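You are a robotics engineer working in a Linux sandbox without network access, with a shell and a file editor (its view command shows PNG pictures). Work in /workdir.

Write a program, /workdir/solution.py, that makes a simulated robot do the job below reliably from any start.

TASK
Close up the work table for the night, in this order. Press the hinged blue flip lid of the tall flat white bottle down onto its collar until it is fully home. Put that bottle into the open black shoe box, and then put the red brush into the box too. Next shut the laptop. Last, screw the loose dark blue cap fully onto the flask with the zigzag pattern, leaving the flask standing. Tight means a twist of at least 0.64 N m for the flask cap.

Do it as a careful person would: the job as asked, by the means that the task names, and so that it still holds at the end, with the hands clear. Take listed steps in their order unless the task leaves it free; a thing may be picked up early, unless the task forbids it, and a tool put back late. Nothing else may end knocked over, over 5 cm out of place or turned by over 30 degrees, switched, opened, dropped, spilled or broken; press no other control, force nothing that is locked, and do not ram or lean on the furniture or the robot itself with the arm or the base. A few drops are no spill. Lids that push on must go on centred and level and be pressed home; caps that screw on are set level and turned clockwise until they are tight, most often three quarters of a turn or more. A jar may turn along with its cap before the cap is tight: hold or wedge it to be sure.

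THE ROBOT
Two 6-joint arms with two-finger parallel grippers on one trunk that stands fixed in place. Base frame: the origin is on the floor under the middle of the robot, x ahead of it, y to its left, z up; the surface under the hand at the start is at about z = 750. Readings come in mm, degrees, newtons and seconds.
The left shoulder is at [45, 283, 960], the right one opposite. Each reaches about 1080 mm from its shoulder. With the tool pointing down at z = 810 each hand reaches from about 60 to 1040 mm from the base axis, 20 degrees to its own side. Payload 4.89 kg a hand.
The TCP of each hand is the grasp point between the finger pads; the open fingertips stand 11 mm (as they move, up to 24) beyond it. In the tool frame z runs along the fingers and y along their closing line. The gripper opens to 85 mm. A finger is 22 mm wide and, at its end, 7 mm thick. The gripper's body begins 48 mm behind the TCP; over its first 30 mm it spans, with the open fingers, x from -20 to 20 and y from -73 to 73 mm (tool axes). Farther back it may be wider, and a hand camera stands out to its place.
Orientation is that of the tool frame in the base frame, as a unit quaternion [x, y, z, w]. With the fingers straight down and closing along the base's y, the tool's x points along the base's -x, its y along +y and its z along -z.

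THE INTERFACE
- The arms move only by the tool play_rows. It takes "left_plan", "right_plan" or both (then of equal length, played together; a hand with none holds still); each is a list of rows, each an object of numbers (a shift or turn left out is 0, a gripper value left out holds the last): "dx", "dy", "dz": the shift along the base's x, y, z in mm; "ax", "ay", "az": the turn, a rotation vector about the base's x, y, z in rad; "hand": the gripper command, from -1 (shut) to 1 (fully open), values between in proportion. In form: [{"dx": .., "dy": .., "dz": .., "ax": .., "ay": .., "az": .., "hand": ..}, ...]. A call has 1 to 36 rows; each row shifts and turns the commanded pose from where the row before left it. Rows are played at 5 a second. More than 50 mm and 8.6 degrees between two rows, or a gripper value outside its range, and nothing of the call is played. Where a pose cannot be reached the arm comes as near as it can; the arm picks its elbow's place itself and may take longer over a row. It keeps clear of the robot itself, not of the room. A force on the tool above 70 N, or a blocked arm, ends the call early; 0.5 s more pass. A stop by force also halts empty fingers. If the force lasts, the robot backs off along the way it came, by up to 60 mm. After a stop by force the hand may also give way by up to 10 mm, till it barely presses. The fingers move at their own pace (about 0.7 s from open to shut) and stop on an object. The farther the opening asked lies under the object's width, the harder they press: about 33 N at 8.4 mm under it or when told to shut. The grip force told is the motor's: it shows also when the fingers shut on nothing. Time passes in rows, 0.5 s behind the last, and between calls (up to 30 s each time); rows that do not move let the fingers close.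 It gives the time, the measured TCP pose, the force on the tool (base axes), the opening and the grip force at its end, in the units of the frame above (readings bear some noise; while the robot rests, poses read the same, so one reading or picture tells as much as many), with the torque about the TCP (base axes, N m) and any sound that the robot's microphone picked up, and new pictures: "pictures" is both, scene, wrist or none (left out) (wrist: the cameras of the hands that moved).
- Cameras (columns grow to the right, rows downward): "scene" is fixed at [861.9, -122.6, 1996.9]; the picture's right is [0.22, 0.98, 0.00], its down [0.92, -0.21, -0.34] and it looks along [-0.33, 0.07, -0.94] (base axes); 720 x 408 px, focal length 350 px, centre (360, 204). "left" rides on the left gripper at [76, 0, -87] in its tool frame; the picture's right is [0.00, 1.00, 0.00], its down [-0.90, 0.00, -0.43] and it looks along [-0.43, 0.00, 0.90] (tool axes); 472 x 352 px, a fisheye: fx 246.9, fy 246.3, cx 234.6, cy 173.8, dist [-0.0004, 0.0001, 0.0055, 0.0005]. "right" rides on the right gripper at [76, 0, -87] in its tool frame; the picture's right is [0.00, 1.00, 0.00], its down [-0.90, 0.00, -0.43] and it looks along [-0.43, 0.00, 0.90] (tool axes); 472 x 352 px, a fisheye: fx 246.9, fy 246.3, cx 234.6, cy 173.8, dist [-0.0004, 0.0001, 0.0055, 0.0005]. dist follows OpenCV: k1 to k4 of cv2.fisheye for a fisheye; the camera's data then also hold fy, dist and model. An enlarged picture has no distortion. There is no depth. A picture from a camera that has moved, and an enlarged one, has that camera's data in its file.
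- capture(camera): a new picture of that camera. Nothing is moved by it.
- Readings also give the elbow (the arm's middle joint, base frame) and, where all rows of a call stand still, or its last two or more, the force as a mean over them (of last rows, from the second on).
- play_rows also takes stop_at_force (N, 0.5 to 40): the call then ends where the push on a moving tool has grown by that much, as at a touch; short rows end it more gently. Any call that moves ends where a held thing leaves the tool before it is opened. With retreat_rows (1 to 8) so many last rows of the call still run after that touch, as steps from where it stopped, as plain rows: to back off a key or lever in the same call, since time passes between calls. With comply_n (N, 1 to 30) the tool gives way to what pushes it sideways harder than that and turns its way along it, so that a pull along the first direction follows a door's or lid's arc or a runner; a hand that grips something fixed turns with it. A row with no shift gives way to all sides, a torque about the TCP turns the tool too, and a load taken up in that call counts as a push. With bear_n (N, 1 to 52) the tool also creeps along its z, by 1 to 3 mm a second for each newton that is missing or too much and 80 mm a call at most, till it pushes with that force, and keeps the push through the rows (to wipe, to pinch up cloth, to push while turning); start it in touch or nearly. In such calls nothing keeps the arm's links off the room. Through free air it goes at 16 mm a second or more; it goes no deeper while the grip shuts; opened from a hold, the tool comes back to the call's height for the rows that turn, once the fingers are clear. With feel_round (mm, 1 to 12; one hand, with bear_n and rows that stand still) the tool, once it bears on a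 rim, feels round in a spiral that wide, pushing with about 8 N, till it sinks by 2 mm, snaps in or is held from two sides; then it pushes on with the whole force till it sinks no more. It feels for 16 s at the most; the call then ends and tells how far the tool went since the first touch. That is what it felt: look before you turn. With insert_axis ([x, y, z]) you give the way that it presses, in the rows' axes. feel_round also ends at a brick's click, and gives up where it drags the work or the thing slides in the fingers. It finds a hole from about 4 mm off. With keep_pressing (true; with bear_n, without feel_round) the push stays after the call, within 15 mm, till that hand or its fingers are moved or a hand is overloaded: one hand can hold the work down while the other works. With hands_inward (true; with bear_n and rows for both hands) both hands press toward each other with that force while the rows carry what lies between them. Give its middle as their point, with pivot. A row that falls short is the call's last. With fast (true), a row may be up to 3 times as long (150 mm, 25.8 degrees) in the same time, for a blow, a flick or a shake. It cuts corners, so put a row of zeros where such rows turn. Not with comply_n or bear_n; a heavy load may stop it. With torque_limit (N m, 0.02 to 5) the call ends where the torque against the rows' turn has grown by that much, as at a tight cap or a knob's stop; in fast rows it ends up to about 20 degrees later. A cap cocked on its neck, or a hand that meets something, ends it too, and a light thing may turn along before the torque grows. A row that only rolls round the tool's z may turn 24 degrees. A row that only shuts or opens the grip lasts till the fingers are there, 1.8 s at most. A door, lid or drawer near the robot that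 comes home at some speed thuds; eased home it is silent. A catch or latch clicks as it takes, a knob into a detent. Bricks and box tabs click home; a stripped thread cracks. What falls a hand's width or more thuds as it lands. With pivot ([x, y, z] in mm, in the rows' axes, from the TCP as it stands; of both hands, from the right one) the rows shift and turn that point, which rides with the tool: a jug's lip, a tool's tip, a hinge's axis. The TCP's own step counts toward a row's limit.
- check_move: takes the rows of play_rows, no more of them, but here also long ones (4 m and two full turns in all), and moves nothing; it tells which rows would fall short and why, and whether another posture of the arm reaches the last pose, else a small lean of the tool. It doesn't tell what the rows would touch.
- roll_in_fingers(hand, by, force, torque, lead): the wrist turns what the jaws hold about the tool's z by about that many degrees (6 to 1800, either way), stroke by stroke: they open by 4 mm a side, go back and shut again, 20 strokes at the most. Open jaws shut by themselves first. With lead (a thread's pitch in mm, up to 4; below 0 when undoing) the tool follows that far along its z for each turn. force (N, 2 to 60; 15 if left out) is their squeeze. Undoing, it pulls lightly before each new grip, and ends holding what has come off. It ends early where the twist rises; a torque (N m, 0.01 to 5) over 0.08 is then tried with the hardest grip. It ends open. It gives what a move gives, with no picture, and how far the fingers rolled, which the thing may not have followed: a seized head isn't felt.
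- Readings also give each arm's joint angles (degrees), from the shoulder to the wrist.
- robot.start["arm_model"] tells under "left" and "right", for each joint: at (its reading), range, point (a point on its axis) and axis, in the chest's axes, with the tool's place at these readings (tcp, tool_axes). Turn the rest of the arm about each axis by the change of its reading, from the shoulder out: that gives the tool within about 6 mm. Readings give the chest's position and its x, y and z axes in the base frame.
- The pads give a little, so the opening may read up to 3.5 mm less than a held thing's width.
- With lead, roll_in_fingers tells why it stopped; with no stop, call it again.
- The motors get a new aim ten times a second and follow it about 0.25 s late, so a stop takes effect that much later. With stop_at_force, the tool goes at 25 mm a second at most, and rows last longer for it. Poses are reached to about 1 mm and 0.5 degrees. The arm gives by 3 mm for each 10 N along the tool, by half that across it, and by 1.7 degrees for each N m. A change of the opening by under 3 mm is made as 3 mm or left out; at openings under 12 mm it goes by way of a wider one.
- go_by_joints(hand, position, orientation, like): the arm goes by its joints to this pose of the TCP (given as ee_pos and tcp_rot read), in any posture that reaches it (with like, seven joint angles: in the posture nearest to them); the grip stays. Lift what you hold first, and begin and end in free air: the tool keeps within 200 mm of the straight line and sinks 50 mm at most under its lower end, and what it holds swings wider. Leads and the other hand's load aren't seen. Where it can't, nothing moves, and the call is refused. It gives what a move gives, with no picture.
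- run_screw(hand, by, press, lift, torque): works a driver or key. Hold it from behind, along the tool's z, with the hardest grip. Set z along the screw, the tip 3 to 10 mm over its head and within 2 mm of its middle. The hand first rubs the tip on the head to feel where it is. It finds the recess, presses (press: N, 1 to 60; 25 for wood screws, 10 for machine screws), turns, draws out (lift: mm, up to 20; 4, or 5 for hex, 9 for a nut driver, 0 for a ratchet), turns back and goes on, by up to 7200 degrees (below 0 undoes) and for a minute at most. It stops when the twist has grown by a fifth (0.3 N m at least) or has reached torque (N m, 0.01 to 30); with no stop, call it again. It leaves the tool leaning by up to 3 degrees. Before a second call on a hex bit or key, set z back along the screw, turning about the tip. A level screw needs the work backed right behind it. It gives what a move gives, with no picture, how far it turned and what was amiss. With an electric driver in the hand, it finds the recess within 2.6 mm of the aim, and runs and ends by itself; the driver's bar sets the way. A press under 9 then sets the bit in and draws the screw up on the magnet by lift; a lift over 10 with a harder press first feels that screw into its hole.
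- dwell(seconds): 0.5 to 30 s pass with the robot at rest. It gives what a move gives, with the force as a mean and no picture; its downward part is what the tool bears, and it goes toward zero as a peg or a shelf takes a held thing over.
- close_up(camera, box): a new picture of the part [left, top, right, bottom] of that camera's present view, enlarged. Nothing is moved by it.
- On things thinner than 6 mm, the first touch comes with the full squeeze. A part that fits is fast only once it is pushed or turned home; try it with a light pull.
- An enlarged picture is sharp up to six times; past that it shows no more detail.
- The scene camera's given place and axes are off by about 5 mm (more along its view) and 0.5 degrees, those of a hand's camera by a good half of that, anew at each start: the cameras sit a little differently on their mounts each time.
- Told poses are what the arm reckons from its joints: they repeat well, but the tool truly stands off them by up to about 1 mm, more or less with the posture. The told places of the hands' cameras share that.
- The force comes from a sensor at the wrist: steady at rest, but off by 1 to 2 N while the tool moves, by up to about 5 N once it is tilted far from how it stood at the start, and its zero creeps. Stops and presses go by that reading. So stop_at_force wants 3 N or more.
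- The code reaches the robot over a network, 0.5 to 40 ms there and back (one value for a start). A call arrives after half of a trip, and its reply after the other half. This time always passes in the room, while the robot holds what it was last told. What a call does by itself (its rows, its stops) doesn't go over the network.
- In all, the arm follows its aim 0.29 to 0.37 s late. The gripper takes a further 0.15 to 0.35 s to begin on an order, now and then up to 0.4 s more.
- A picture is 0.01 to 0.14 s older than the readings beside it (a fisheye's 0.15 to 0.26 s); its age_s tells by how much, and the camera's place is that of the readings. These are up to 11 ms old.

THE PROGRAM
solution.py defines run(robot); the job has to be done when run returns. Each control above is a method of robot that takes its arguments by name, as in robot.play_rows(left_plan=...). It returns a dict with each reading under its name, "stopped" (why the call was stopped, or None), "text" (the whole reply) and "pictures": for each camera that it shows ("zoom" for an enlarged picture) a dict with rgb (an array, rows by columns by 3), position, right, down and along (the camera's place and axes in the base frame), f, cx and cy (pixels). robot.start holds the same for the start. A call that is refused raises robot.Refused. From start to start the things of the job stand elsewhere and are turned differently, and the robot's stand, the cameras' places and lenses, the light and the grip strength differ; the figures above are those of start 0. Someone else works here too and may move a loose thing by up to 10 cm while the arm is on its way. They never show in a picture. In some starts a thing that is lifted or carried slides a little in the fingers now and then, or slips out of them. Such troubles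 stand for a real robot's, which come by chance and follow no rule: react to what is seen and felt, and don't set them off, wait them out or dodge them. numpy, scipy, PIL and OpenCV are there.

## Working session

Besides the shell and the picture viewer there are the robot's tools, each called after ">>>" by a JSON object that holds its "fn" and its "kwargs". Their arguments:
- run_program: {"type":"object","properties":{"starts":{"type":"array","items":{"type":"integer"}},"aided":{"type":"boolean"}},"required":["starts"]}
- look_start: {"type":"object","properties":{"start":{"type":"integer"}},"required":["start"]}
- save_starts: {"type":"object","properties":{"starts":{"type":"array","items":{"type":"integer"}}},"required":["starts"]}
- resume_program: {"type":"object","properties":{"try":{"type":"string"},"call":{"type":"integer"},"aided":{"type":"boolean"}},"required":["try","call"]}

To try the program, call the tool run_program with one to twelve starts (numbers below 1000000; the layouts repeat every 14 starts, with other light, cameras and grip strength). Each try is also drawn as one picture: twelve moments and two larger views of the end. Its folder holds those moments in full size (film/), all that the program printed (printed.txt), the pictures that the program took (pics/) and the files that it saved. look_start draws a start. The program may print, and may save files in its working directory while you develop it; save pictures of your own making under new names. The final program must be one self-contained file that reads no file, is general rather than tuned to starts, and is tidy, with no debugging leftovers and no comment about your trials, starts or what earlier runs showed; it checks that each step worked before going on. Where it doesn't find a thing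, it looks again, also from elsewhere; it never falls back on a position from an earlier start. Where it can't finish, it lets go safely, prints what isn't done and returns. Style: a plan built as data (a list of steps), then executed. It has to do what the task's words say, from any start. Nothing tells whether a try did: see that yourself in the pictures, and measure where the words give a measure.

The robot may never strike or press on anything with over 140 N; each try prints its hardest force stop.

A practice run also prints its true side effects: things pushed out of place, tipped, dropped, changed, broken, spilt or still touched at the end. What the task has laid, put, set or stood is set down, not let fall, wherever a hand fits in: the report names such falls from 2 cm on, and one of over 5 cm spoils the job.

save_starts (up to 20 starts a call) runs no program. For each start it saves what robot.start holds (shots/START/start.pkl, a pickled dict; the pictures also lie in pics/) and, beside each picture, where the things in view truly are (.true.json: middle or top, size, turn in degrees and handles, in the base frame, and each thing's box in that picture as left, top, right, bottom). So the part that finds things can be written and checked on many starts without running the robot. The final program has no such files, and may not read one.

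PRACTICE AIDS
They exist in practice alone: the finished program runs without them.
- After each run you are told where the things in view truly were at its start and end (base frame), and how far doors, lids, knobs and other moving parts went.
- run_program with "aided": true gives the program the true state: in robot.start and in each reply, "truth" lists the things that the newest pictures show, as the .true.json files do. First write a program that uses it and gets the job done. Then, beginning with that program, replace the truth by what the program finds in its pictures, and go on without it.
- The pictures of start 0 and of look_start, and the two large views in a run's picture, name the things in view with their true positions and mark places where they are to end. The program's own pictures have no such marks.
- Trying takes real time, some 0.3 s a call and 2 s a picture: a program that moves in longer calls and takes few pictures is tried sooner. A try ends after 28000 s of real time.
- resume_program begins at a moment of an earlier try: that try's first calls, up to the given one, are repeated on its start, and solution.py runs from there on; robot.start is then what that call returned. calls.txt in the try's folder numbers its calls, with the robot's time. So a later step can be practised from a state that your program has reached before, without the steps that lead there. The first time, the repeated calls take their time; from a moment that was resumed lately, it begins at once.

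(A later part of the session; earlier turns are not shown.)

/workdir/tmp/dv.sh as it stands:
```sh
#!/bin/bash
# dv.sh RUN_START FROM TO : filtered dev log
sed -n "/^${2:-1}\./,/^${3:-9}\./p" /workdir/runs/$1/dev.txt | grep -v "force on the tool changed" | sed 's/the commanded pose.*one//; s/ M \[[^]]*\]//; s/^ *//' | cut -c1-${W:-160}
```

>>> {"fn": "resume_program", "kwargs": {"try": "057_start141", "call": 56, "aided": true}}

```text
start 141: the program ran to its end; ended at 802 s after 394 calls; force stops 0; side effects: foam bottle tipped; shoe box was pushed out of place; foam bottle was pushed out of place; picture: runs/060_start141/film.png
truly, at the start (base frame, mm): cream cleaner flip lid middle [514.0, 150.0, 974.0], turned to 110.0 degrees (shut 0.0, open 150.0); cream cleaner middle [543.0, 141.0, 853.0], turned 74.0 degrees; shoe box middle [435.0, 434.0, 808.0], turned -165.0 degrees; red sole brush middle [676.0, 9.0, 770.0], turned 78.0 degrees; laptop lid middle [728.0, 268.0, 866.0], turned to 111.0 degrees (shut 0.0, open 111.0); zigzag-patterned flask middle [453.0, -151.0, 850.0], turned 52.0 degrees; foam cleaner pump middle [646.0, 77.0, 908.0], slid to -0.0 (shut 0.0, open 13.0); pump collar middle [650.0, 79.0, 823.0], turned -60.0 degrees; steel bowl middle [687.0, -144.0, 798.0], turned 90.0 degrees; foam cleaner bottle middle [650.0, 79.0, 812.0], turned -60.0 degrees; flask cap middle [450.0, -350.0, 761.0], turned 90.0 degrees; narrow detail brush middle [682.0, -327.0, 755.0], turned 107.0 degrees
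truly, at the end (base frame, mm): cream cleaner flip lid middle [411.0, 104.0, 960.0], turned to -0.0 degrees (shut 0.0, open 150.0); cream cleaner middle [411.0, 104.0, 853.0], turned -25.0 degrees; shoe box middle [467.0, 512.0, 808.0], turned 106.0 degrees; red sole brush middle [664.0, -45.0, 770.0], turned 77.0 degrees; laptop lid middle [730.0, 267.0, 867.0], turned to 109.7 degrees (shut 0.0, open 111.0); zigzag-patterned flask middle [453.0, -151.0, 850.0], turned 52.0 degrees
truly, parts that move: cream cleaner flip lid turns from 0 (shut) to 150 (open) degrees: 110 at the start, -0 to 150 on the way, -0 at the end; laptop lid turns from 0 (shut) to 111 (open) degrees: 111 at the start, 109.7 to 111 on the way, 109.7 at the end; foam cleaner pump slides from 0 (shut) to 13 (open) mm: -0 at the start, -0 to -0 on the way, -0 at the end; tongue of the black right trainer turns from 0 (shut) to 50 (open) degrees: -0 at the start, -0 to -0 on the way, -0 at the end; tongue of the black left trainer turns from 0 (shut) to 50 (open) degrees: -0 at the start, -0 to -0 on the way, -0 at the end; laptop esc key slides from 0 (shut) to 2 (open) mm: -0 at the start, -0 to -0 on the way, -0 at the end; laptop f one key slides from 0 (shut) to 2 (open) mm: -0 at the start, -0 to -0 on the way, -0 at the end; laptop f two key slides from 0 (shut) to 2 (open) mm: -0 at the start, -0 to -0 on the way, -0 at the end
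1. find the things on the table
2. press the bottle's flip lid home
  the fingers found no lid to press
  the bottle cannot be seen clearly
  the flip lid was pressed down to +0.2 mm from home
  the flip lid was pressed down to +0.1 mm from home
3. take the hands clear
Done.
```

```bash
cd /workdir && W=135 tmp/dv.sh 060_start141 2 3 | grep -v "^\[hold" | grep -v "find.*pump" | head -70
```

```text
2. press the bottle's flip lid home
[find 41] bottle 3v True q0.79 [541. 141. 344. 150.] err [-2.3 -0.  -0.2  0. ]
[best] reach the flip lid: 63 of 3/4 ['right'] []
[truth 50] cream cleaner [543.0, 141.0, 853.0] -> [621.0, 109.0, 773.0] yaw 74.0->63.0 tilt 90
[truth 50] red sole brush [676.0, 9.0, 770.0] -> [664.0, -45.0, 770.0] yaw 78.0->77.0 tilt 0
the fingers found no lid to press
[find 62] bottle 3v False q0.00 [541. 141. 344. 150.] 
[find 71] bottle 3v False q0.00 [541. 141. 344. 150.] 
[truth 95] pump collar [650.0, 79.0, 823.0] -> [749.0, -33.0, 774.0] yaw -60.0->-113.0 tilt 90
[find 103] bottle 10v False q-0.79 [541. 141. 344. 150.] 
[find 113] bottle 3v False q0.00 [541. 141. 344. 150.] 
[find 144] bottle 10v False q0.00 [541. 141. 344. 150.] 
[find 154] bottle 3v False q0.00 [541. 141. 344. 150.] 
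[find 185] bottle 10v False q-0.61 [541. 141. 344. 150.] 
[find 195] bottle 3v False q0.00 [541. 141. 344. 150.] 
[find 226] bottle 10v False q-0.60 [541. 141. 344. 150.] 
the bottle cannot be seen clearly
[find 257] box 10v True q0.99 [427. 437.  16.] err [-8.2  2.7  0.7]
[find 257] bottle 10v False q-0.80 [541. 141. 344. 150.] 
[find 257] brush 10v True q0.46 [659. -46. 166.   0.] err [-5.4 -1.  -1.1]
[find 257] fallen bottle 10v True q0.71 [614. 111. 333.] err [-3.8  1.6  1.2]
[find 266] fallen bottle 3v True q0.80 [642.  97. 334.] err [ 23.7 -11.9   1.7]
[best] slide the fallen bottle out: 23 of 2/2 ['left'] []
[truth 271] cream cleaner [621.0, 108.0, 773.0] -> [448.0, 97.0, 773.0] yaw 63.0->63.0 tilt 90
[truth 272] cream cleaner [448.0, 97.0, 773.0] -> [433.0, 96.0, 773.0] yaw 63.0->63.0 tilt 90
[find 283] fallen bottle 3v True q0.75 [451.  87. 332.] err [ 19.9 -10.5  -0. ]
[best] take the fallen bottle: 53 of 9/9 ['left'] [-68]
[pick] fallen bottle left [ 2.  0. 98.] z [ 0.93  0.   -0.37]
[find 315] box 3v True q0.98 [434. 436.  15.] err [-0.7  1.9 -0.2]
[best] grip the box: 60 of 4/16 ['left'] []
[truth 319] shoe box [435.0, 434.0, 808.0] -> [432.0, 433.0, 808.0] yaw -165.0->-165.0 tilt 0
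[truth 320] shoe box [432.0, 433.0, 808.0] -> [466.0, 511.0, 808.0] yaw -165.0->108.0 tilt 0
[find 333] box 3v True q0.97 [467. 513. 106.] err [ 0.2  1.2 -0.1]
[find 342] bottle 3v True q0.79 [410. 104. 244. 150.] err [-1.3  0.  -1.   7.1]
[find 351] bottle 3v True q0.80 [410. 104. 245. 150.] err [-1.4  0.2 -0.3  7.1]
[best] reach the flip lid: 66 of 4/4 ['left'] []
[short 362] left by [ -0.   0. -15.] F [0.1, 0.2, 0.5] 'time: 745.6\nleft_ee_pos: [410.6, 106.7, 1029.1]\nleft_tcp_rot: [-0.538, 0.843,
the flip lid was pressed down to +0.2 mm from home
[find 372] bottle 3v True q0.75 [409. 102. 245.   0.] err [-1.7 -1.8 -0.3  0. ]
[best] reach the flip lid: 66 of 4/4 ['left'] []
[short 383] left by [ -0.   0. -15.] F [0.8, -0.7, 0.6] 'time: 782.7\nleft_ee_pos: [410.7, 104.7, 1055.4]\nleft_tcp_rot: [-0.537, 0.843
the flip lid was pressed down to +0.1 mm from home
[find 393] bottle 3v True q0.76 [409. 102. 245.   0.] err [-1.6 -1.7 -0.3  0. ]
3. take the hands clear
```

```bash
cd /workdir; ls; wc -l src/*.py; grep -n "find" runs/060_start141/dev.txt | head -30
```

```text
__pycache__
build.sh
data.py
dev.txt
ed.py
fake.py
lib.py
logv.py
pics
res.sh
runs
shots
solution.py
src
start0
tmp
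tools_mont.py
tr.py
    25 src/_head.py
   114 src/a_geometry.py
   290 src/b_robot.py
   231 src/c_view.py
    47 src/d1.py
   428 src/d_things.py
    78 src/dev.py
    35 src/e1.py
    36 src/e2.py
    23 src/e3.py
    55 src/e4.py
    30 src/e5.py
    15 src/e6.py
    15 src/e7.py
   251 src/e_bench.py
   421 src/f_steps.py
   209 src/g_cap.py
    67 src/h_plan.py
    43 src/x_core.py
  2413 total
1:1. find the things on the table
2:    [find 31] pump 10v True q0.81 [644.  79. 207.] 
3:    [find 31] box 10v True q0.65 [468. 509. 106.] err [ 33.1  75.3 -89.5]
4:    [find 31] bottle 10v True q0.90 [537. 142. 344. 146.] err [-5.7  1.  -0.2 -4.3]
5:    [find 31] brush 10v True q0.83 [671.   9. 169.   0.] err [-4.8  0.5  1. ]
6:    [find 31] laptop 10v True q0.88 [760. 252. -15. 111.] err [-9.3 -5.4  1.   0.4]
7:    [find 31] flask 10v True q0.93 [ 449. -151.] err [-4.  -0.4]
8:    [find 31] cap 10v True q0.90 [ 445. -350.] err [-4.7  0.2]
10:    [find 41] bottle 3v True q0.79 [541. 141. 344. 150.] err [-2.3 -0.  -0.2  0. ]
15:    [find 62] bottle 3v False q0.00 [541. 141. 344. 150.] 
16:    [find 71] bottle 3v False q0.00 [541. 141. 344. 150.] 
18:    [find 103] pump 10v True q0.39 [642.  91. 149.] 
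19:    [find 103] bottle 10v False q-0.79 [541. 141. 344. 150.] 
20:    [find 113] bottle 3v False q0.00 [541. 141. 344. 150.] 
21:    [find 144] pump 10v False q0.21 [642.  91. 149.] 
22:    [find 144] bottle 10v False q0.00 [541. 141. 344. 150.] 
23:    [find 154] bottle 3v False q0.00 [541. 141. 344. 150.] 
24:    [find 185] pump 10v False q-0.11 [642.  91. 149.] 
25:    [find 185] bottle 10v False q-0.61 [541. 141. 344. 150.] 
26:    [find 195] bottle 3v False q0.00 [541. 141. 344. 150.] 
27:    [find 226] pump 10v True q0.63 [629.  89. 157.] 
28:    [find 226] bottle 10v False q-0.60 [541. 141. 344. 150.] 
30:    [find 257] pump 10v True q0.41 [642.  92. 162.] 
31:    [find 257] box 10v True q0.99 [427. 437.  16.] err [-8.2  2.7  0.7]
32:    [find 257] bottle 10v False q-0.80 [541. 141. 344. 150.] 
33:    [find 257] brush 10v True q0.46 [659. -46. 166.   0.] err [-5.4 -1.  -1.1]
34:    [find 257] fallen bottle 10v True q0.71 [614. 111. 333.] err [-3.8  1.6  1.2]
35:    [find 266] fallen bottle 3v True q0.80 [642.  97. 334.] err [ 23.7 -11.9   1.7]
36:    [find 266] pump 13v True q0.53 [643.  92. 169.] 
42:    [find 283] fallen bottle 3v True q0.75 [451.  87. 332.] err [ 19.9 -10.5  -0. ]
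```

```bash
cd /workdir; cat src/h_plan.py; cat src/e_bench.py
```

```text
# --------------------------------------------------------------------------- the plan

def find_everything(bench):
    missing = bench.things
    for shift in (0, 30, 60):
        missing = missing and bench.survey(missing, shift)
    if missing:
        raise Failed("not found: " + ", ".join(thing.name for thing in missing))


def let_go(bench):
    """Empty the hands: the flask stays where it stands, anything else is laid down."""
    for arm in bench.arms:
        if arm.held is bench.flask:
            release_flask(arm)
    for arm in bench.arms:
        if arm.held is not None:
            lay_down(bench, arm)


def clear_hands(bench):
    for arm in sorted(bench.arms, key=lambda arm: -arm.pose[0][2]):
        bench.park(arm)


Step = collections.namedtuple("Step", "task act check")

PLAN = [
    Step("find the things on the table", find_everything, None),
    Step("press the bottle's flip lid home", shut_flip_lid, flip_lid_is_shut),
    Step("put the bottle into the box", lambda bench: put_in_box(bench, bench.bottle), lambda bench: is_in_box(bench, bench.bottle)),
    Step("put the brush into the box", lambda bench: put_in_box(bench, bench.brush), lambda bench: is_in_box(bench, bench.brush)),
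    Step("shut the laptop", shut_laptop, laptop_is_shut),
    Step("screw the cap onto the flask", screw_cap_on, cap_is_on),
    Step("take the hands clear", clear_hands, None),
]


def carry_out(bench, step):
    """Attempt a step until its check passes; True if it did."""
    for attempt in range(ATTEMPTS):
        try:
            let_go(bench)
            if attempt % 4 == 3 and bench.overview:  # the map of the clutter may be at fault
                bench.survey([], 4 * attempt)
            if bench.bottle.lost and step is not PLAN[-1]:
                undo_fall(bench)
            step.act(bench)
            if step.check is None or step.check(bench):
                return True
            print("  the check shows that it is not done")
        except (Failed, bench.rig.robot.Refused) as trouble:
            print(f"  {trouble}")
    return False


def run(robot):
    bench = Bench(robot)
    for number, step in enumerate(PLAN):
        print(f"{number + 1}. {step.task}")
        if not carry_out(bench, step):
            carry_out(bench, PLAN[-1])
            print("Not done: " + "; ".join(each.task for each in PLAN[number:-1] or PLAN[-1:]))
            return
    print("Done.")


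# --------------------------------------------------------------------------- looking and moving about

class Rack:
    """The drying rack by the table's right edge: a leaning pink leg, and a towel that overhangs the table."""

    LEAN = np.array([-0.02, 0.05, 1.0])

    def __init__(self):
        self.foot = np.array([490, -630, TABLE])  # until it is seen, as near as it can stand to the arm

    def find(self, views):
        feet = grid((380, -850), (700, -560), 6, TABLE)
        legs = [feet + height * self.LEAN for height in range(0, 400, 50)]
        votes = sum(view.sample(view.share(pink) * view.seen, points) for view in views for points in legs)
        if votes.max() > 6:
            self.foot = feet[votes > 0.85 * votes.max()].mean(axis=0)

    def posts(self):
        top = self.foot + 900 * UP
        return np.vstack([[*(top + [-10, 25, 0]), 35], row_of_posts(top + [230, 105, 0], top + [650, 105, 0], 45)])


class Bowl:
    """The wash bowl next to the brush, whose shiny sides do not show in a height map; it is found by its round rim."""

    RIM, RADIUS = TABLE + 96, 112

    def __init__(self):
        self.middle = None

    def find(self, views, cell=3):
        points = grid(*WORK_AREA, cell, self.RIM)
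        trust = [view.sample(view.seen, points) * view.steepness(points) ** 4 for view in views]
        seen = sum(weight * edges(view, points) for weight, view in zip(trust, views)) / (sum(trust) + 0.05)
        reach = self.RADIUS // cell + 3
        offsets = grid((-reach, -reach), (reach + 1, reach + 1), 1, 0) @ [cell, cell * 1j, 0]
        rim = np.exp(-((np.abs(offsets) - self.RADIUS) / 2) ** 2 + 2j * np.angle(offsets))
        votes = (cv2.filter2D(seen.real, -1, rim.real) + cv2.filter2D(seen.imag, -1, rim.imag)) / np.abs(rim).sum()
        if votes.max() > 0.4:
            self.middle = points.reshape(-1, 3)[votes.argmax()]

    def posts(self):
        return np.zeros((0, 4)) if self.middle is None else np.array([[*self.middle, self.RADIUS + 1]])


class Pump(Thing):
    """The foam bottle next to the brush, whose nozzle does not show in a height map. Place: x, y, the direction of the nozzle."""

    name, colours = "pump", {gleaming: 2, milky: 1}
    level, patch, round_patch = TABLE + 169, (24, 24), True
    extent, steps, enough = 130, (3, 3, 15), 0.25

    def guesses(self, x, y, yaw):
        return [(x, y, way) for way in range(0, 360, 20)]

    def middle(self, place):
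        return at(place, TABLE + 110)

    def pieces(self, place, eye):
        body = np.vstack([ring(at(place, TABLE + z), radius) for z, radius in ((5, 21), (105, 21), (138, 17))])
        nozzle = block(at(place, self.level), (heading(place[2]), heading(place[2] + 90), UP), (0, 28), (-4, 4), (0,))
        return [(body, milky), (ring(at(place, self.level), 12), gleaming), (nozzle, gleaming)]

    def posts(self):
        if self.place is None:
            return np.zeros((0, 4))
        parts = (0, -28, 24), (0, 2, 16), (17, 2, 9), (25, 2, 9)
        return np.array([[*(self.position + out * heading(self.place[2]) + above * UP), radius] for out, above, radius in parts])


class Bench:
    """What is known of the table, with the looks that keep it up to date and the moves that rely on it."""

    SURVEY = [(400, 400), (400, 130), (640, 130), (770, 130), (610, 350)]  # places of the left hand, mirrored for the right

    def __init__(self, robot):
        self.rig = Rig(robot)
        self.arms = self.rig.arms
        self.things = [Box(), Bottle(), Brush(), Laptop(), Flask(), Cap()]
        self.box, self.bottle, self.brush, self.laptop, self.flask, self.cap = self.things
        self.fallen = FallenBottle(self.bottle)
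        unknown = grid((400, WORK_AREA[0][1]), WORK_AREA[1], 80, TABLE + 260).reshape(-1, 3)
        self.clutter = np.column_stack([unknown, np.full(len(unknown), 60)])
        self.rack, self.bowl, self.pump = Rack(), Bowl(), Pump()
        self.overview, self.accounted = [], None  # the last survey's views, and the known things' posts at that time
        self.inland, self.spare = None, None  # how far each cell of the work area lies from the table's edge, and from the clutter

    def obstacles(self, *without):
        """Posts of the known things that stand on and by the table, and posts of the clutter."""
        skipped = [*without, *(arm.held for arm in self.arms if arm.grasp is not None)]
        known = [thing.posts() for thing in (*self.things, self.fallen) if thing.place is not None and thing not in skipped]
        return np.vstack([self.rack.posts(), self.bowl.posts(), *known]), np.vstack([self.clutter, self.pump.posts()])

    def on_table_or_box(self, points):
        return (looked_up(self.inland, points) > 20) | (self.box.place is not None and self.box.beyond(points) < 0)

    def go(self, arm, goal, step=40.0):
        """Take a hand to a pose through free air; the other arm steps aside unless it holds something."""
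        if arm.other.held is None:
            self.park(arm.other)
        self.travel(arm, goal, step)

    def travel(self, arm, goal, step=40.0):
        poses = arm.find_route(arm.pose, goal, self.obstacles(), arm.other.body())
        if poses is None:
            raise Failed(f"the {arm.name} arm has no free way")
        if not arm.follow(poses, step):
            raise Failed(f"the {arm.name} arm was stopped on its way")

    def park(self, arm):
        if np.linalg.norm(arm.pose[0] - arm.parking[0]) > 20:
            self.travel(arm, arm.parking)

    def picture(self, arm):
        self.rig.call("dwell", seconds=0.5)
        picture = self.rig.call("capture", camera=arm.name)["pictures"][arm.name]
        return View(picture, np.vstack([each.body() for each in self.arms]))

    def close_up(self, arm, view, point, radius):
        """An enlarged, unmasked picture of what lies round a point of the hand's present view."""
        half = view.focal[0] * radius / np.linalg.norm(point - view.origin)
        middle = np.clip(view.project(point), half, np.array(view.seen.shape[::-1]) - half)
        box = [int(edge) for edge in (*(middle - half), *(middle + half))]
        picture = self.rig.call("close_up", camera=arm.name, box=box)["pictures"]["zoom"]
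        return View(picture, [])

    def survey(self, things, shift=0):
        """Look over the whole table with both hands; find the things and map the clutter. Returns those not seen."""
        views = []
        for arm in sorted(self.arms, key=lambda arm: np.linalg.norm(arm.pose[0] - arm.parking[0]), reverse=True):
            if arm.held is None:
                for x, y in self.SURVEY:
                    pose = np.array([x - shift, (y - shift) * arm.outward, TABLE + 410]), pointing(-shift / 2 * arm.outward)
                    if arm.room([pose], self.obstacles(), WIDEST, other=arm.other.resting()).min() > MARGIN:
                        self.go(arm, pose)
                        arm.open(WIDEST)
                        views.append(self.picture(arm))
        outline, tops = heights(views)
        table = np.zeros(tops.shape, np.uint8)
        cv2.fillConvexPoly(table, cv2.convexHull(cv2.findNonZero(ndimage.binary_opening(outline == TABLE, iterations=6).astype(np.uint8))), 1)
        self.inland = depth_within(table)
        self.rack.find(views)
        self.bowl.find(views)
        self.pump.find(views, self.on_table_or_box)
        missing = [thing for thing in things if not thing.find(views, self.on_table_or_box)]
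        self.overview, self.accounted = views, self.obstacles()[0]
        self.clutter = self.clutter_of(outline, tops)
        points = grid(*WORK_AREA, CELL, TABLE)
        covered = sum(view.sample(view.share(bare), points) for view in views) < 1.5
        covered[covered] = (cdist(points[covered][:, :2], self.accounted[:, :2]) > self.accounted[:, 3] + 20).all(axis=1)
        self.spare = depth_within(table & ~ndimage.binary_opening(covered, np.ones((2, 2))))
        return missing

    def clutter_of(self, outline, tops):
        """Posts for whatever two height maps show on the table besides the known things."""
        tops = ndimage.maximum_filter(np.where(tops > TABLE + 90, outline, tops), 2)
        cells = (tops > TABLE + 30) & (self.inland > 25) & (np.indices(tops.shape) % 2 == 0).all(axis=0)
        posts = np.column_stack([grid(*WORK_AREA, CELL, TABLE)[cells][:, :2], tops[cells], np.where(tops[cells] > TABLE + 140, 14, 7)])
        known = np.vstack([self.accounted, self.obstacles()[0], self.pump.posts()[:1]])
        reach = known[:, 3] + np.where(known[:, 2] > TABLE + 60, 30, 14)
        posts = posts[(cdist(posts[:, :2], known[:, :2]) > reach).all(axis=1)]
        return posts if self.box.place is None else posts[self.box.beyond(posts) > 50]

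    def refine_clutter(self, thing, views):
        """Map the clutter round a thing anew, with close views added."""
        self.bowl.find(self.overview + views)
        if self.pump.place is not None and apart(self.pump.place, thing.place) < 200:
            self.pump.find(self.overview + views)
        old, new = self.clutter, self.clutter_of(*heights(self.overview + views))
        far, near = (cdist(posts[:, :2], [thing.place[:2]])[:, 0] for posts in (old, new))
        self.clutter = np.vstack([old[far > 130], new[near <= 130]])

    def viewpoints(self, arm, thing, hidden):
        """Up to three poses, turned well apart, from which a hand's camera sees the thing, freely or partly hidden."""
        middle, poses = thing.middle(thing.place), []
        obstacles, screens = self.obstacles(), self.obstacles(thing)[0]
        other = arm.other.resting()
        for side in thing.vantages(arm.bearing(middle)):
            for yaw, lean, farther in side:
                rot = pointing(yaw, lean)
                eye = middle - (thing.distance + farther) * rot @ unit([-0.25, 0, 1])
                sight = np.column_stack([np.linspace(eye, middle + 30 * unit(eye - middle), 16), np.full(16, 12)])
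                pose = eye - rot @ arm.camera, rot
                free = arm.reaches([pose], 14) and arm.room([pose], obstacles, WIDEST, other=other).min() >= MARGIN
                if free and (hidden or gap_to_posts(sight, screens) > 0):
                    poses.append(pose)
                    break
        poses = [poses[k] for k in sorted({0, len(poses) // 2, len(poses) - 1})] if poses else []
        return poses[::-1] if poses and np.trace(poses[-1][1].T @ arm.pose[1]) > np.trace(poses[0][1].T @ arm.pose[1]) else poses

    def views_of(self, thing):
        """Pictures of a thing's place from close by, taken with the nearer hand that has room there."""
        idle = sorted((arm for arm in self.arms if arm.held is None), key=lambda arm: apart(arm.model.base, thing.place))
        views = []
        for hidden, arm in itertools.product((False, True), idle):
            for pose in self.viewpoints(arm, thing, hidden):
                self.go(arm, pose)
                arm.open(WIDEST)
                views.append(self.picture(arm))
            if views:
                break
        return views

    def look_at(self, thing):
        """Find the thing anew from close by; if it is not there, look over the table for it."""
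        for attempt in range(5):
            views, was = self.views_of(thing), thing.position
            found = bool(views) and thing.find(views)
            if found and apart(was, thing.place) < 40 and any(thing.still_there(view) for view in views[-1:]):
                return views
            if not found and attempt:
                self.survey([thing], 25 * (attempt - 1))
        thing.lost = True
        raise Failed(f"the {thing.name} cannot be seen clearly")

    def confirm(self, arm, thing, tolerance=11.0):
        """Make sure, just before a touch, that the thing is where it was seen, unless views from so close have misled there."""
        view = self.picture(arm)
        misleading = thing.missed_at is not None and apart(thing.missed_at, thing.place) < 6
        if not misleading and thing.shown_by(view) and not thing.still_there(view, tolerance):
            thing.missed_at = thing.position
            thing.find([view])
            raise Failed(f"the {thing.name} is no longer where it was")

    def rating(self, arm, poses, opening, *without, load=None, other=None):
        """How much room a hand has in these poses; minus infinity if it would touch something."""
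        posts, others = self.obstacles(*without)
        obstacles = posts, others[others[:, 2] > TABLE + 75]
        known, clutter = arm.room(poses, obstacles, opening, load, arm.other.resting() if other is None else other)
        if known < 3 or clutter < 0:
            return -math.inf
        slack = min(arm.model.slack(arm.model.solve(*pose)) for pose in poses)
        stretch = max(apart(poses[0][0], arm.model.base) - 650, 0)
        tried = sum(any(alike(pose, shunned) for pose in poses) for shunned in arm.shunned)
        free = min(2 * known, MARGIN) + min(3 * clutter - 2 * MARGIN, MARGIN) + 0.1 * min(known, clutter)
        return free + 0.2 * min(slack, 30) - 0.04 * stretch - 60 * tried


def ranked(choices):
    """The possible ones among (rating, ...) tuples, best first."""
    return sorted((choice for choice in choices if choice[0] > -math.inf), key=lambda choice: -choice[0])


def best(choices, what):
    """The choice with the highest rating, without that."""
    choices = ranked(choices)
    if not choices:
        raise Failed(f"there is no room to {what}")
    return choices[0][1:]
```

```bash
cd /workdir; cat src/f_steps.py
```

```text
# --------------------------------------------------------------------------- picking up and setting down

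def grip(bench, arm, thing, pose, eyes=None, sign=None):
    """From the standoff feel the way to a pose, looking at each stage whether the thing is still there, and shut the jaws on it."""
    start = arm.pose
    try:
        for distance in np.linspace(thing.standoff, 0, math.ceil(thing.standoff / 34) + 1)[1:]:
            bench.confirm(eyes or arm, sign or thing)
            if distance == 0 and thing is bench.fallen:  # the jaws hardly pass it, so their tips centre it first
                arm.squeeze()
                arm.open(thing.opening)
            if not arm.follow([backed(pose, distance)], 10, stop_at_force=4):
                arm.shunned.append(pose)
                raise Failed(f"the fingers met something on their way to the {thing.name}")
        bench.confirm(eyes or arm, sign or thing)
        if not thing.widths[0] <= arm.squeeze() <= thing.widths[1]:
            raise Failed(f"the jaws shut to {arm.opening:.0f} mm, not on the {thing.name}")
    except Failed:
        arm.open(thing.opening)
        arm.follow([start], 15)
        raise


def lift(bench, arm, thing, grasp):
    """Lift the gripped thing clear."""
    pose = composed(thing.frame(), grasp)
    arm.holds(thing, grasp)
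    way = [backed(pose, 10), backed(pose, thing.standoff)] if thing.backs_out and pose[1][2, 2] > -0.99 else [raised(pose, 10)]
    if arm.follow(way[:1], 5):
        arm.follow([*way[1:], clear_above(bench, arm, way[-1], thing.least_lift)], 20)
    still_held(arm)


def pick(bench, arm, thing, grasp):
    """Take the thing with a grasp given in its frame."""
    pose = composed(thing.frame(), grasp)
    arm.open(thing.opening)
    bench.go(arm, backed(pose, thing.standoff))
    grip(bench, arm, thing, pose)
    lift(bench, arm, thing, grasp)


def still_held(arm):
    """Raise Failed if the jaws have lost their load, and note where it was last."""
    thing = arm.held
    if not thing.widths[0] <= arm.opening <= thing.widths[1]:
        position, axes = composed(arm.pose, inverse(arm.grasp))
        thing.put_at([*position[:2], azimuth(axes[:, 1]) - 90][:len(thing.place)])
        thing.lost = True
        arm.holds(None)
        arm.open(thing.release)
        raise Failed(f"the {thing.name} slipped out of the fingers")


def clear_above(bench, arm, pose, least=30):
    """The lowest pose straight above at which hand and load have the full margin to the known things."""
    poses = [raised(pose, height) for height in range(least, 260, 15)]
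    gaps = [arm.room([each], bench.obstacles(), arm.opening, arm.load)[0] for each in poses]
    return poses[int(np.argmax(np.minimum(gaps, MARGIN + 5)))]


def can_carry(bench, arm, thing, grasp, place):
    """Whether there is a free way to a place for a thing that the hand holds or is about to take."""
    taken = arm.held is thing
    arm.holds(thing, grasp)
    start = arm.pose if taken else clear_above(bench, arm, composed(thing.frame(), grasp), thing.least_lift)
    goal = clear_above(bench, arm, composed(thing.frame(place), grasp))
    poses = arm.direct_route(start, goal, bench.obstacles(), arm.other.resting())
    if not taken:
        arm.holds(None)
    return poses is not None


def carry(bench, arm, goal):
    """Take the held thing to a pose; it stays low over the bare table for as much of the way as it can."""
    def free(pose):
        over_table = (looked_up(bench.spare, placed(arm.load, pose)) > 25).all()
        return over_table and arm.room([pose], bench.obstacles(), arm.opening, arm.load, arm.other.body()).min() >= MARGIN

    start = arm.pose
    low = list(itertools.takewhile(free, arm.route(start, (at(goal[0], start[0][2]), goal[1]), 0)))
    try:
        if start[0][2] < goal[0][2] and low and arm.reaches([start, *low]):
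            if arm.direct_route(low[-1], goal, bench.obstacles(), arm.other.body()) and not arm.follow(low, 28):
                raise Failed(f"the {arm.name} arm was stopped on its way")
        bench.go(arm, goal, 28)
    finally:
        still_held(arm)


def set_down(arm, place):
    """From above a place, lower the held thing until it stands, let go and draw back."""
    thing = arm.held
    pose = composed(thing.frame(place), arm.grasp)
    above = arm.pose
    if above[0][2] > pose[0][2] + 20:
        arm.follow([raised(pose, 20)], 10, stop_at_force=4)
        still_held(arm)
    stands = arm.touch(raised(pose, -12), 3, 4)
    still_held(arm)
    if arm.pose[0][2] > pose[0][2] + (thing.slide + 15 if stands else 0):
        arm.shunned.append(pose)
        arm.follow([above], 15)
        still_held(arm)
        raise Failed(f"the {thing.name} could not be lowered all the way")
    arm.open(thing.release)
    arm.holds(None)
    if place is not None:
        thing.put_at(place)
    arm.follow([backed(arm.pose, thing.standoff)], 15)


def rate_place(bench, arm, thing, grasp, place, other=None):
    pose = composed(thing.frame(place), grasp)
    load = placed(thing.balls(), inverse(grasp))
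    if not arm.reaches([raised(pose, height) for height in range(0, 201, 40)]):
        return -math.inf
    drawn_back = bench.rating(arm, [backed(pose, thing.standoff), raised(pose, 110)], thing.release, thing, other=other)
    return min(bench.rating(arm, [pose], thing.release, thing, load=load, other=other), drawn_back)


def free_places(bench, thing):
    """Places on the bare table with room all round, nearest first."""
    points = sorted(grid(*WORK_AREA, CELL, TABLE)[::5, ::5][bench.spare[::5, ::5] > 30], key=lambda point: apart(point, thing.place))
    posts = np.vstack(bench.obstacles(thing))
    turns = [[thing.place[2] + turned] for turned in (0, -45, 45, -90, 90, -135, 135, 180)] if len(thing.place) > 2 else [[]]
    for point, direction in itertools.product(points, turns):
        place = (*point[:2], *direction)
        balls = placed(thing.balls(), thing.frame(place))
        roomy = (looked_up(bench.spare, balls) > 30) & (looked_up(bench.inland, balls) > 50) & (bench.box.beyond(balls, bench.box.home) > 50)
        if roomy.all() and gap_to_posts(balls, posts) >= 35:
            yield place


def from_above(arm, thing):
    """A few ways (bonus, arm, grasp) to take a thing with the fingers straight down."""
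    upright = [grasp for _, grasp in thing.grasps() if grasp[1][2, 2] < -0.99]
    return [(0, arm, grasp) for grasp in upright[::max(len(upright) // 4, 1)]]


def rate_again(bench, thing, place, ways, other=None):
    """How easily the thing could be taken from a place in one of some ways."""
    return max((bonus + rate_place(bench, arm, thing, grasp, place, arm.other.parked if other is None else other)
                for bonus, arm, grasp in ways), default=0)


def resting_place(bench, arm, thing, grasp, ways=None):
    """A free place of the table to which a hand can carry the thing and where it is easy to take again, or None."""
    places, choices = list(free_places(bench, thing)), []
    for place in places[::len(places) // 200 * 2 + 1]:
        rating = rate_place(bench, arm, thing, grasp, place) - 0.03 * apart(place, thing.place)
        if rating > -math.inf:
            choices.append((rating + max(rate_again(bench, thing, place, ways or from_above(arm, thing)), -200), place))
    return next((place for _, place in ranked(choices)[:12] if can_carry(bench, arm, thing, grasp, place)), None)


def put_down(bench, arm, place):
    """Carry the held thing to a place of the table, or with None back to where it came from, and set it down."""
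    pose = composed(arm.held.frame(place), arm.grasp)
    carry(bench, arm, clear_above(bench, arm, pose, int(np.clip(arm.pose[0][2] - pose[0][2], 30, arm.held.slide + 15))))
    set_down(arm, place)


def lay_down(bench, arm, ways=None):
    put_down(bench, arm, resting_place(bench, arm, arm.held, arm.grasp, ways))


def rated_grasps(bench, thing):
    """(rating, arm, grasp) of the ways to take a thing, best first."""
    found = []
    for arm, (bonus, grasp) in itertools.product(bench.arms, thing.grasps()):
        pose = composed(thing.frame(), grasp)
        poses = [backed(pose, distance) for distance in (0, thing.standoff / 2, thing.standoff)]
        if bench.rating(arm, [pose], thing.widths[1], thing) > -math.inf:  # nothing else gets between the jaws
            found.append((bonus + bench.rating(arm, poses, thing.opening, thing), arm, grasp))
    return ranked(found)


def rated_berths(bench, arm, thing, grasp):
    """(rating, place) in the box, best first; places far from the things that are still to be handled are preferred."""
    later = [other.place for other in (bench.brush, bench.flask) if other is not thing]
    return ranked((rate_place(bench, arm, thing, grasp, berth) + 0.02 * min(apart(berth, place) - 400 for place in later)
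                   + 0.1 * (apart(berth, bench.box.place) - thing.off_middle), berth)
                  for berth in thing.berths(bench.box))


def ways_out(bench, thing):
    """(rating, shifts) of straight ways over the table that lead the thing to where a hand fits round it."""
    posts, (origin, axes) = np.vstack(bench.obstacles(thing)), thing.frame()
    hands = [placed(gripper_balls(thing.opening), grasp) for _, grasp in thing.grasps()[:4]]
    for turned, distance in itertools.product(range(-180, 180, 10), (20, 40, 70, 100, 130, 160, 190)):
        shifts = np.linspace(0, distance, 7)[:, None] * heading(thing.place[2] + turned)
        gaps = [gap_to_posts(placed(thing.balls(), (origin + shift, axes)), posts) for shift in shifts]
        squeezed = max(min(gaps[0], 10) - min(gaps), 0)
        if squeezed < 15 and looked_up(bench.inland, thing.position + shifts).min() > 80:
            room = max(gap_to_posts(placed(hand, (origin + shifts[-1], axes)), posts) for hand in hands)
            yield min(gaps[-1], MARGIN) + room - 3 * squeezed - 0.1 * abs(turned) - 0.05 * distance, shifts


def rated_presses(bench, thing):
    """(rating, arm, pose) of the ways to put the shut fingertips on a lying thing, best first."""
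    found, leans = [], (0, -2, 2, -15, 15, -25, 25)  # leaning fingers press with an edge
    for arm, (along, aside, height), yaw, lean in itertools.product(bench.arms, thing.top_spots, (90, -90, 0, 180), leans):
        spot, rot = composed((at(thing.place, TABLE), turn(UP, thing.place[2])), ([along, aside, height], pointing(yaw, lean)))
        pose = spot - rot @ [11 * np.sign(lean), 0, fingertip(0)], rot
        found.append((bench.rating(arm, [pose, backed(pose, 70)], 0, thing) - 0.4 * abs(lean) - 0.3 * abs(aside), arm, pose))
    return ranked(found)


def draw_out(bench, thing):
    """Press the shut fingertips on a lying thing and slide it over the table to where there is room to grip it."""
    ways, choices = ranked(ways_out(bench, thing)), []
    for rating, arm, (position, rot) in rated_presses(bench, thing)[:40]:
        for gain, shifts in ways:
            poses = [(position + shift, rot) for shift in shifts]
            room = bench.rating(arm, poses, 0, thing)
            if room > -math.inf:
                choices.append((gain + (rating + room) / 2, arm, poses))
                break
    arm, poses = best(choices, f"slide the {thing.name} out")
    bench.go(arm, backed(poses[0], 120))
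    arm.squeeze()
    try:
        if not arm.touch(backed(poses[0], -10), 4, 3) or arm.pose[0][2] > poses[0][0][2] + 8:
            arm.shunned.append(poses[0])
            raise Failed(f"the fingers did not come down on the {thing.name}")
        arm.shift(poses[-1][0] - poses[0][0], 5, bear_n=thing.press, insert_axis=[0, 0, -1], stop_at_force=thing.press + 7)
        thing.place[:2] += (arm.pose[0] - poses[0][0])[:2]
    finally:
        arm.follow([backed(arm.pose, 120)], 15)


def ways_to_take(bench, thing):
    """Look at the thing and rate its grasps; where it lies too cramped for all of them, slide it out first."""
    for slides_left in (2, 1, 0):
        bench.refine_clutter(thing, bench.look_at(thing))
        grasps = rated_grasps(bench, thing)
        if not slides_left or not thing.top_spots or any(each[0] > CRAMPED for each in grasps):
            return grasps
        draw_out(bench, thing)


def into_box(bench, thing, ways):
    """(rating, arm, grasp, berth) for some ways to take a thing, marked down as they lack room in the box; best first."""
    return ranked((rating + 3 * min(room - ROOMY, 0), arm, grasp, berth)
                  for rating, arm, grasp in ways for room, berth in rated_berths(bench, arm, thing, grasp)[:2])


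def move_aside(bench, thing, grasps):
    """Move the thing to a free place where a grasp that suits the box has room; False if there is no such place."""
    wanted = into_box(bench, thing, [(bonus, arm, grasp) for arm in bench.arms for bonus, grasp in thing.grasps()])
    for arm in dict.fromkeys(arm for _, arm, _ in grasps):
        grasp = next(grasp for _, hand, grasp in grasps if hand is arm)
        place = resting_place(bench, arm, thing, grasp, [way[:3] for way in wanted[:8]])
        if place is not None:
            pick(bench, arm, thing, grasp)
            put_down(bench, arm, place)
            return True
    return False


def put_in_box(bench, thing):
    """Put a thing into the box; first move it aside if no grasp suits both where it is and the box."""
    if thing.lost and is_in_box(bench, thing):
        return
    bench.look_at(bench.box)
    for moves in range(3):
        grasps = ways_to_take(bench, thing)
        if not grasps and bench.box.contains(thing):
            return
        way = next((way for way in into_box(bench, thing, grasps[:16]) if can_carry(bench, way[1], thing, *way[2:])), None)
        roomy = way and way[0] > grasps[0][0] - thing.patience - 30 * moves
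        if roomy or moves == 2 or not move_aside(bench, thing, grasps):
            break
    if way is None:
        raise Failed(f"there is no room to take the {thing.name} into the box")
    _, arm, grasp, berth = way
    pick(bench, arm, thing, grasp)
    carry(bench, arm, clear_above(bench, arm, composed(thing.frame(berth), grasp)))
    set_down(arm, berth)


def is_in_box(bench, thing):
    bench.look_at(bench.box)
    bench.look_at(thing)
    return bench.box.contains(thing)


def slide_box(bench, place):
    """Pinch one of the box's walls and slide it to a place."""
    box, choices = bench.box, []
    frames = [(at(each, TABLE), turn(UP, each[2])) for each in np.linspace(box.place, place, 7)]
    for arm, (x, y), flip in itertools.product(bench.arms, ((0, 91), (0, -91), (151, 0), (-151, 0)), (0, 180)):
        poses = [composed(frame, (np.array([x, y, 112.0]), pointing(flip + 90 * bool(x)))) for frame in frames]
        choices.append((bench.rating(arm, [raised(poses[0], 80), *poses], 40, box), arm, poses))
    arm, poses = best(choices, "grip the box")
    bench.go(arm, raised(poses[0], 80))
    arm.open(40)
    try:
        if not arm.follow(poses[:1], 10, stop_at_force=4):
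            raise Failed("the fingers met something on their way to the box's wall")
        arm.squeeze()
        arm.follow(poses[1:], 5, stop_at_force=15)
        box.move_to(place)
    finally:
        arm.open(40)
        arm.shift(80 * UP, 15)


def undo_fall(bench):
    """Find the lost bottle, stand it up if it lies, and slide the box back if the bottle has pushed it."""
    bottle, fallen, box = bench.bottle, bench.fallen, bench.box
    box.home, fallen.place = box.place if box.home is None else box.home, None
    for shift in (0, 30, 60):
        missing = bench.survey([box, bottle, bench.brush, fallen], shift)
        if bottle not in missing or fallen not in missing:
            break
    else:
        raise Failed("the bottle cannot be found")
    if bottle in missing:
        bottle.place = None
        arm, grasp = best(ways_to_take(bench, fallen), "take the fallen bottle")
        pick(bench, arm, fallen, grasp)
        lay_down(bench, arm)
        if bottle.place is None:
            raise Failed("there is no room to stand the bottle up")
    fallen.place = None
    for _ in range(3):
        bench.look_at(box)
        turned = wrap(box.home[2] - box.place[2], 180)
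        if apart(box.home, box.place) < 25 and abs(turned) < 12:
            break
        slide_box(bench, [*box.home[:2], box.place[2] + turned])
    box.home, bottle.lost = None, False
    if not flip_lid_is_shut(bench):
        shut_flip_lid(bench)


# --------------------------------------------------------------------------- the two lids

def shut_flip_lid(bench):
    """Tip the lid over with the flat side of the shut fingers, then press it home."""
    bottle = bench.bottle
    bench.look_at(bottle)
    forward = heading(bottle.place[2])

    def behind_lid(angle):
        """A lid that leans back meets the fingers with its rim, else their tips meet its back."""
        back, rim = (bottle.on_lid(bottle.place, angle, out, 8) for out in (32, 43))
        return at(rim if angle > 90 else back, back[2] + fingertip(0)) - 11 * forward

    points = [behind_lid(angle) for angle in np.linspace(max(bottle.place[3], Bottle.SHUT) + 10, 18, 8)]
    points[0] -= 6 * forward
    choices = []
    for arm, (bonus, way) in itertools.product(bench.arms, ((5, 180), (0, 0))):
        poses = [(point, pointing(bottle.place[2] + way)) for point in [points[0] + 60 * UP, *points]]
        choices.append((bonus + bench.rating(arm, poses, 0, bottle), arm, poses))
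    arm, poses = best(choices, "reach the flip lid")
    bench.go(arm, poses[0])
    bench.confirm(arm, bottle)
    arm.squeeze()
    try:
        if not arm.follow(poses[1:2], 10, stop_at_force=4):
            raise Failed("the fingers met something behind the flip lid")
        bench.confirm(arm, bottle)
        arm.follow(poses[2:], 4)
        if arm.shift(-22 * UP, 2, stop_at_force=4):
            raise Failed("the fingers found no lid to press")
        arm.play([{"dx": 0.0}] * 8, bear_n=36)
        above = arm.pose[0][2] - fingertip(0) - (bottle.level + 10)
    finally:
        arm.follow([(at(arm.pose[0], poses[0][0][2]), arm.pose[1])], 15)
    print(f"  the flip lid was pressed down to {above:+.1f} mm from home")
    if abs(above) > 2.5:
        raise Failed("the flip lid did not go home")


def flip_lid_is_shut(bench):
    bench.look_at(bench.bottle)
    return bench.bottle.place[3] < Bottle.SHUT


def shut_laptop(bench):
    """Push the back of the lid along its arc with the shut fingers, and press it down at the end."""
    laptop = bench.laptop
    bench.look_at(laptop)

    def pose(angle, out, aside, last_lean):
        along, across, back = laptop.lid_axes(laptop.place, angle)
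        lean = np.interp(angle, [0, 70], [last_lean, 0])
        rot = pointing(laptop.place[2], lean)
        edge = [-11 * math.tanh((angle - lean) / 10), 0, fingertip(0)]
        return laptop.position + out * along + aside * across + 6 * back - rot @ edge, rot

    choices = []
    for arm, out, aside, last_lean in itertools.product(bench.arms, (190, 160), (0, -50, 50, -100, 100), (25, 40)):
        poses = [pose(angle, out, aside, last_lean) for angle in np.linspace(max(laptop.place[3], laptop.OPEN) + 16, 7, 13)]
        poses.insert(0, raised(poses[0], 85))
        choices.append((bench.rating(arm, poses, 0, laptop) - 0.03 * abs(aside) + 0.1 * out, arm, poses))
    arm, poses = best(choices, "reach the laptop's lid")
    bench.go(arm, poses[0])
    bench.confirm(arm, laptop, 18)
    arm.squeeze()
    try:
        if not arm.follow(poses[1:2], 10, stop_at_force=5) or not arm.follow(poses[2:], 10, stop_at_force=25):
            raise Failed("the hand met something while it pushed the laptop's lid")
        arm.shift(-45 * UP, 3, stop_at_force=10)
        above = placed(gripper_balls(0), arm.pose)[:, 2].min() - 7 - (TABLE + 24)
    finally:
        arm.shift(60 * UP, 15)
    print(f"  the laptop's lid was pressed down to {above:+.1f} mm from shut")
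    laptop.place[3] = 0
    if not -3 < above < 6:
        raise Failed("the laptop's lid did not come down onto its base")


def laptop_is_shut(bench):
    bench.look_at(bench.laptop)
    return bench.laptop.place[3] < 12
```

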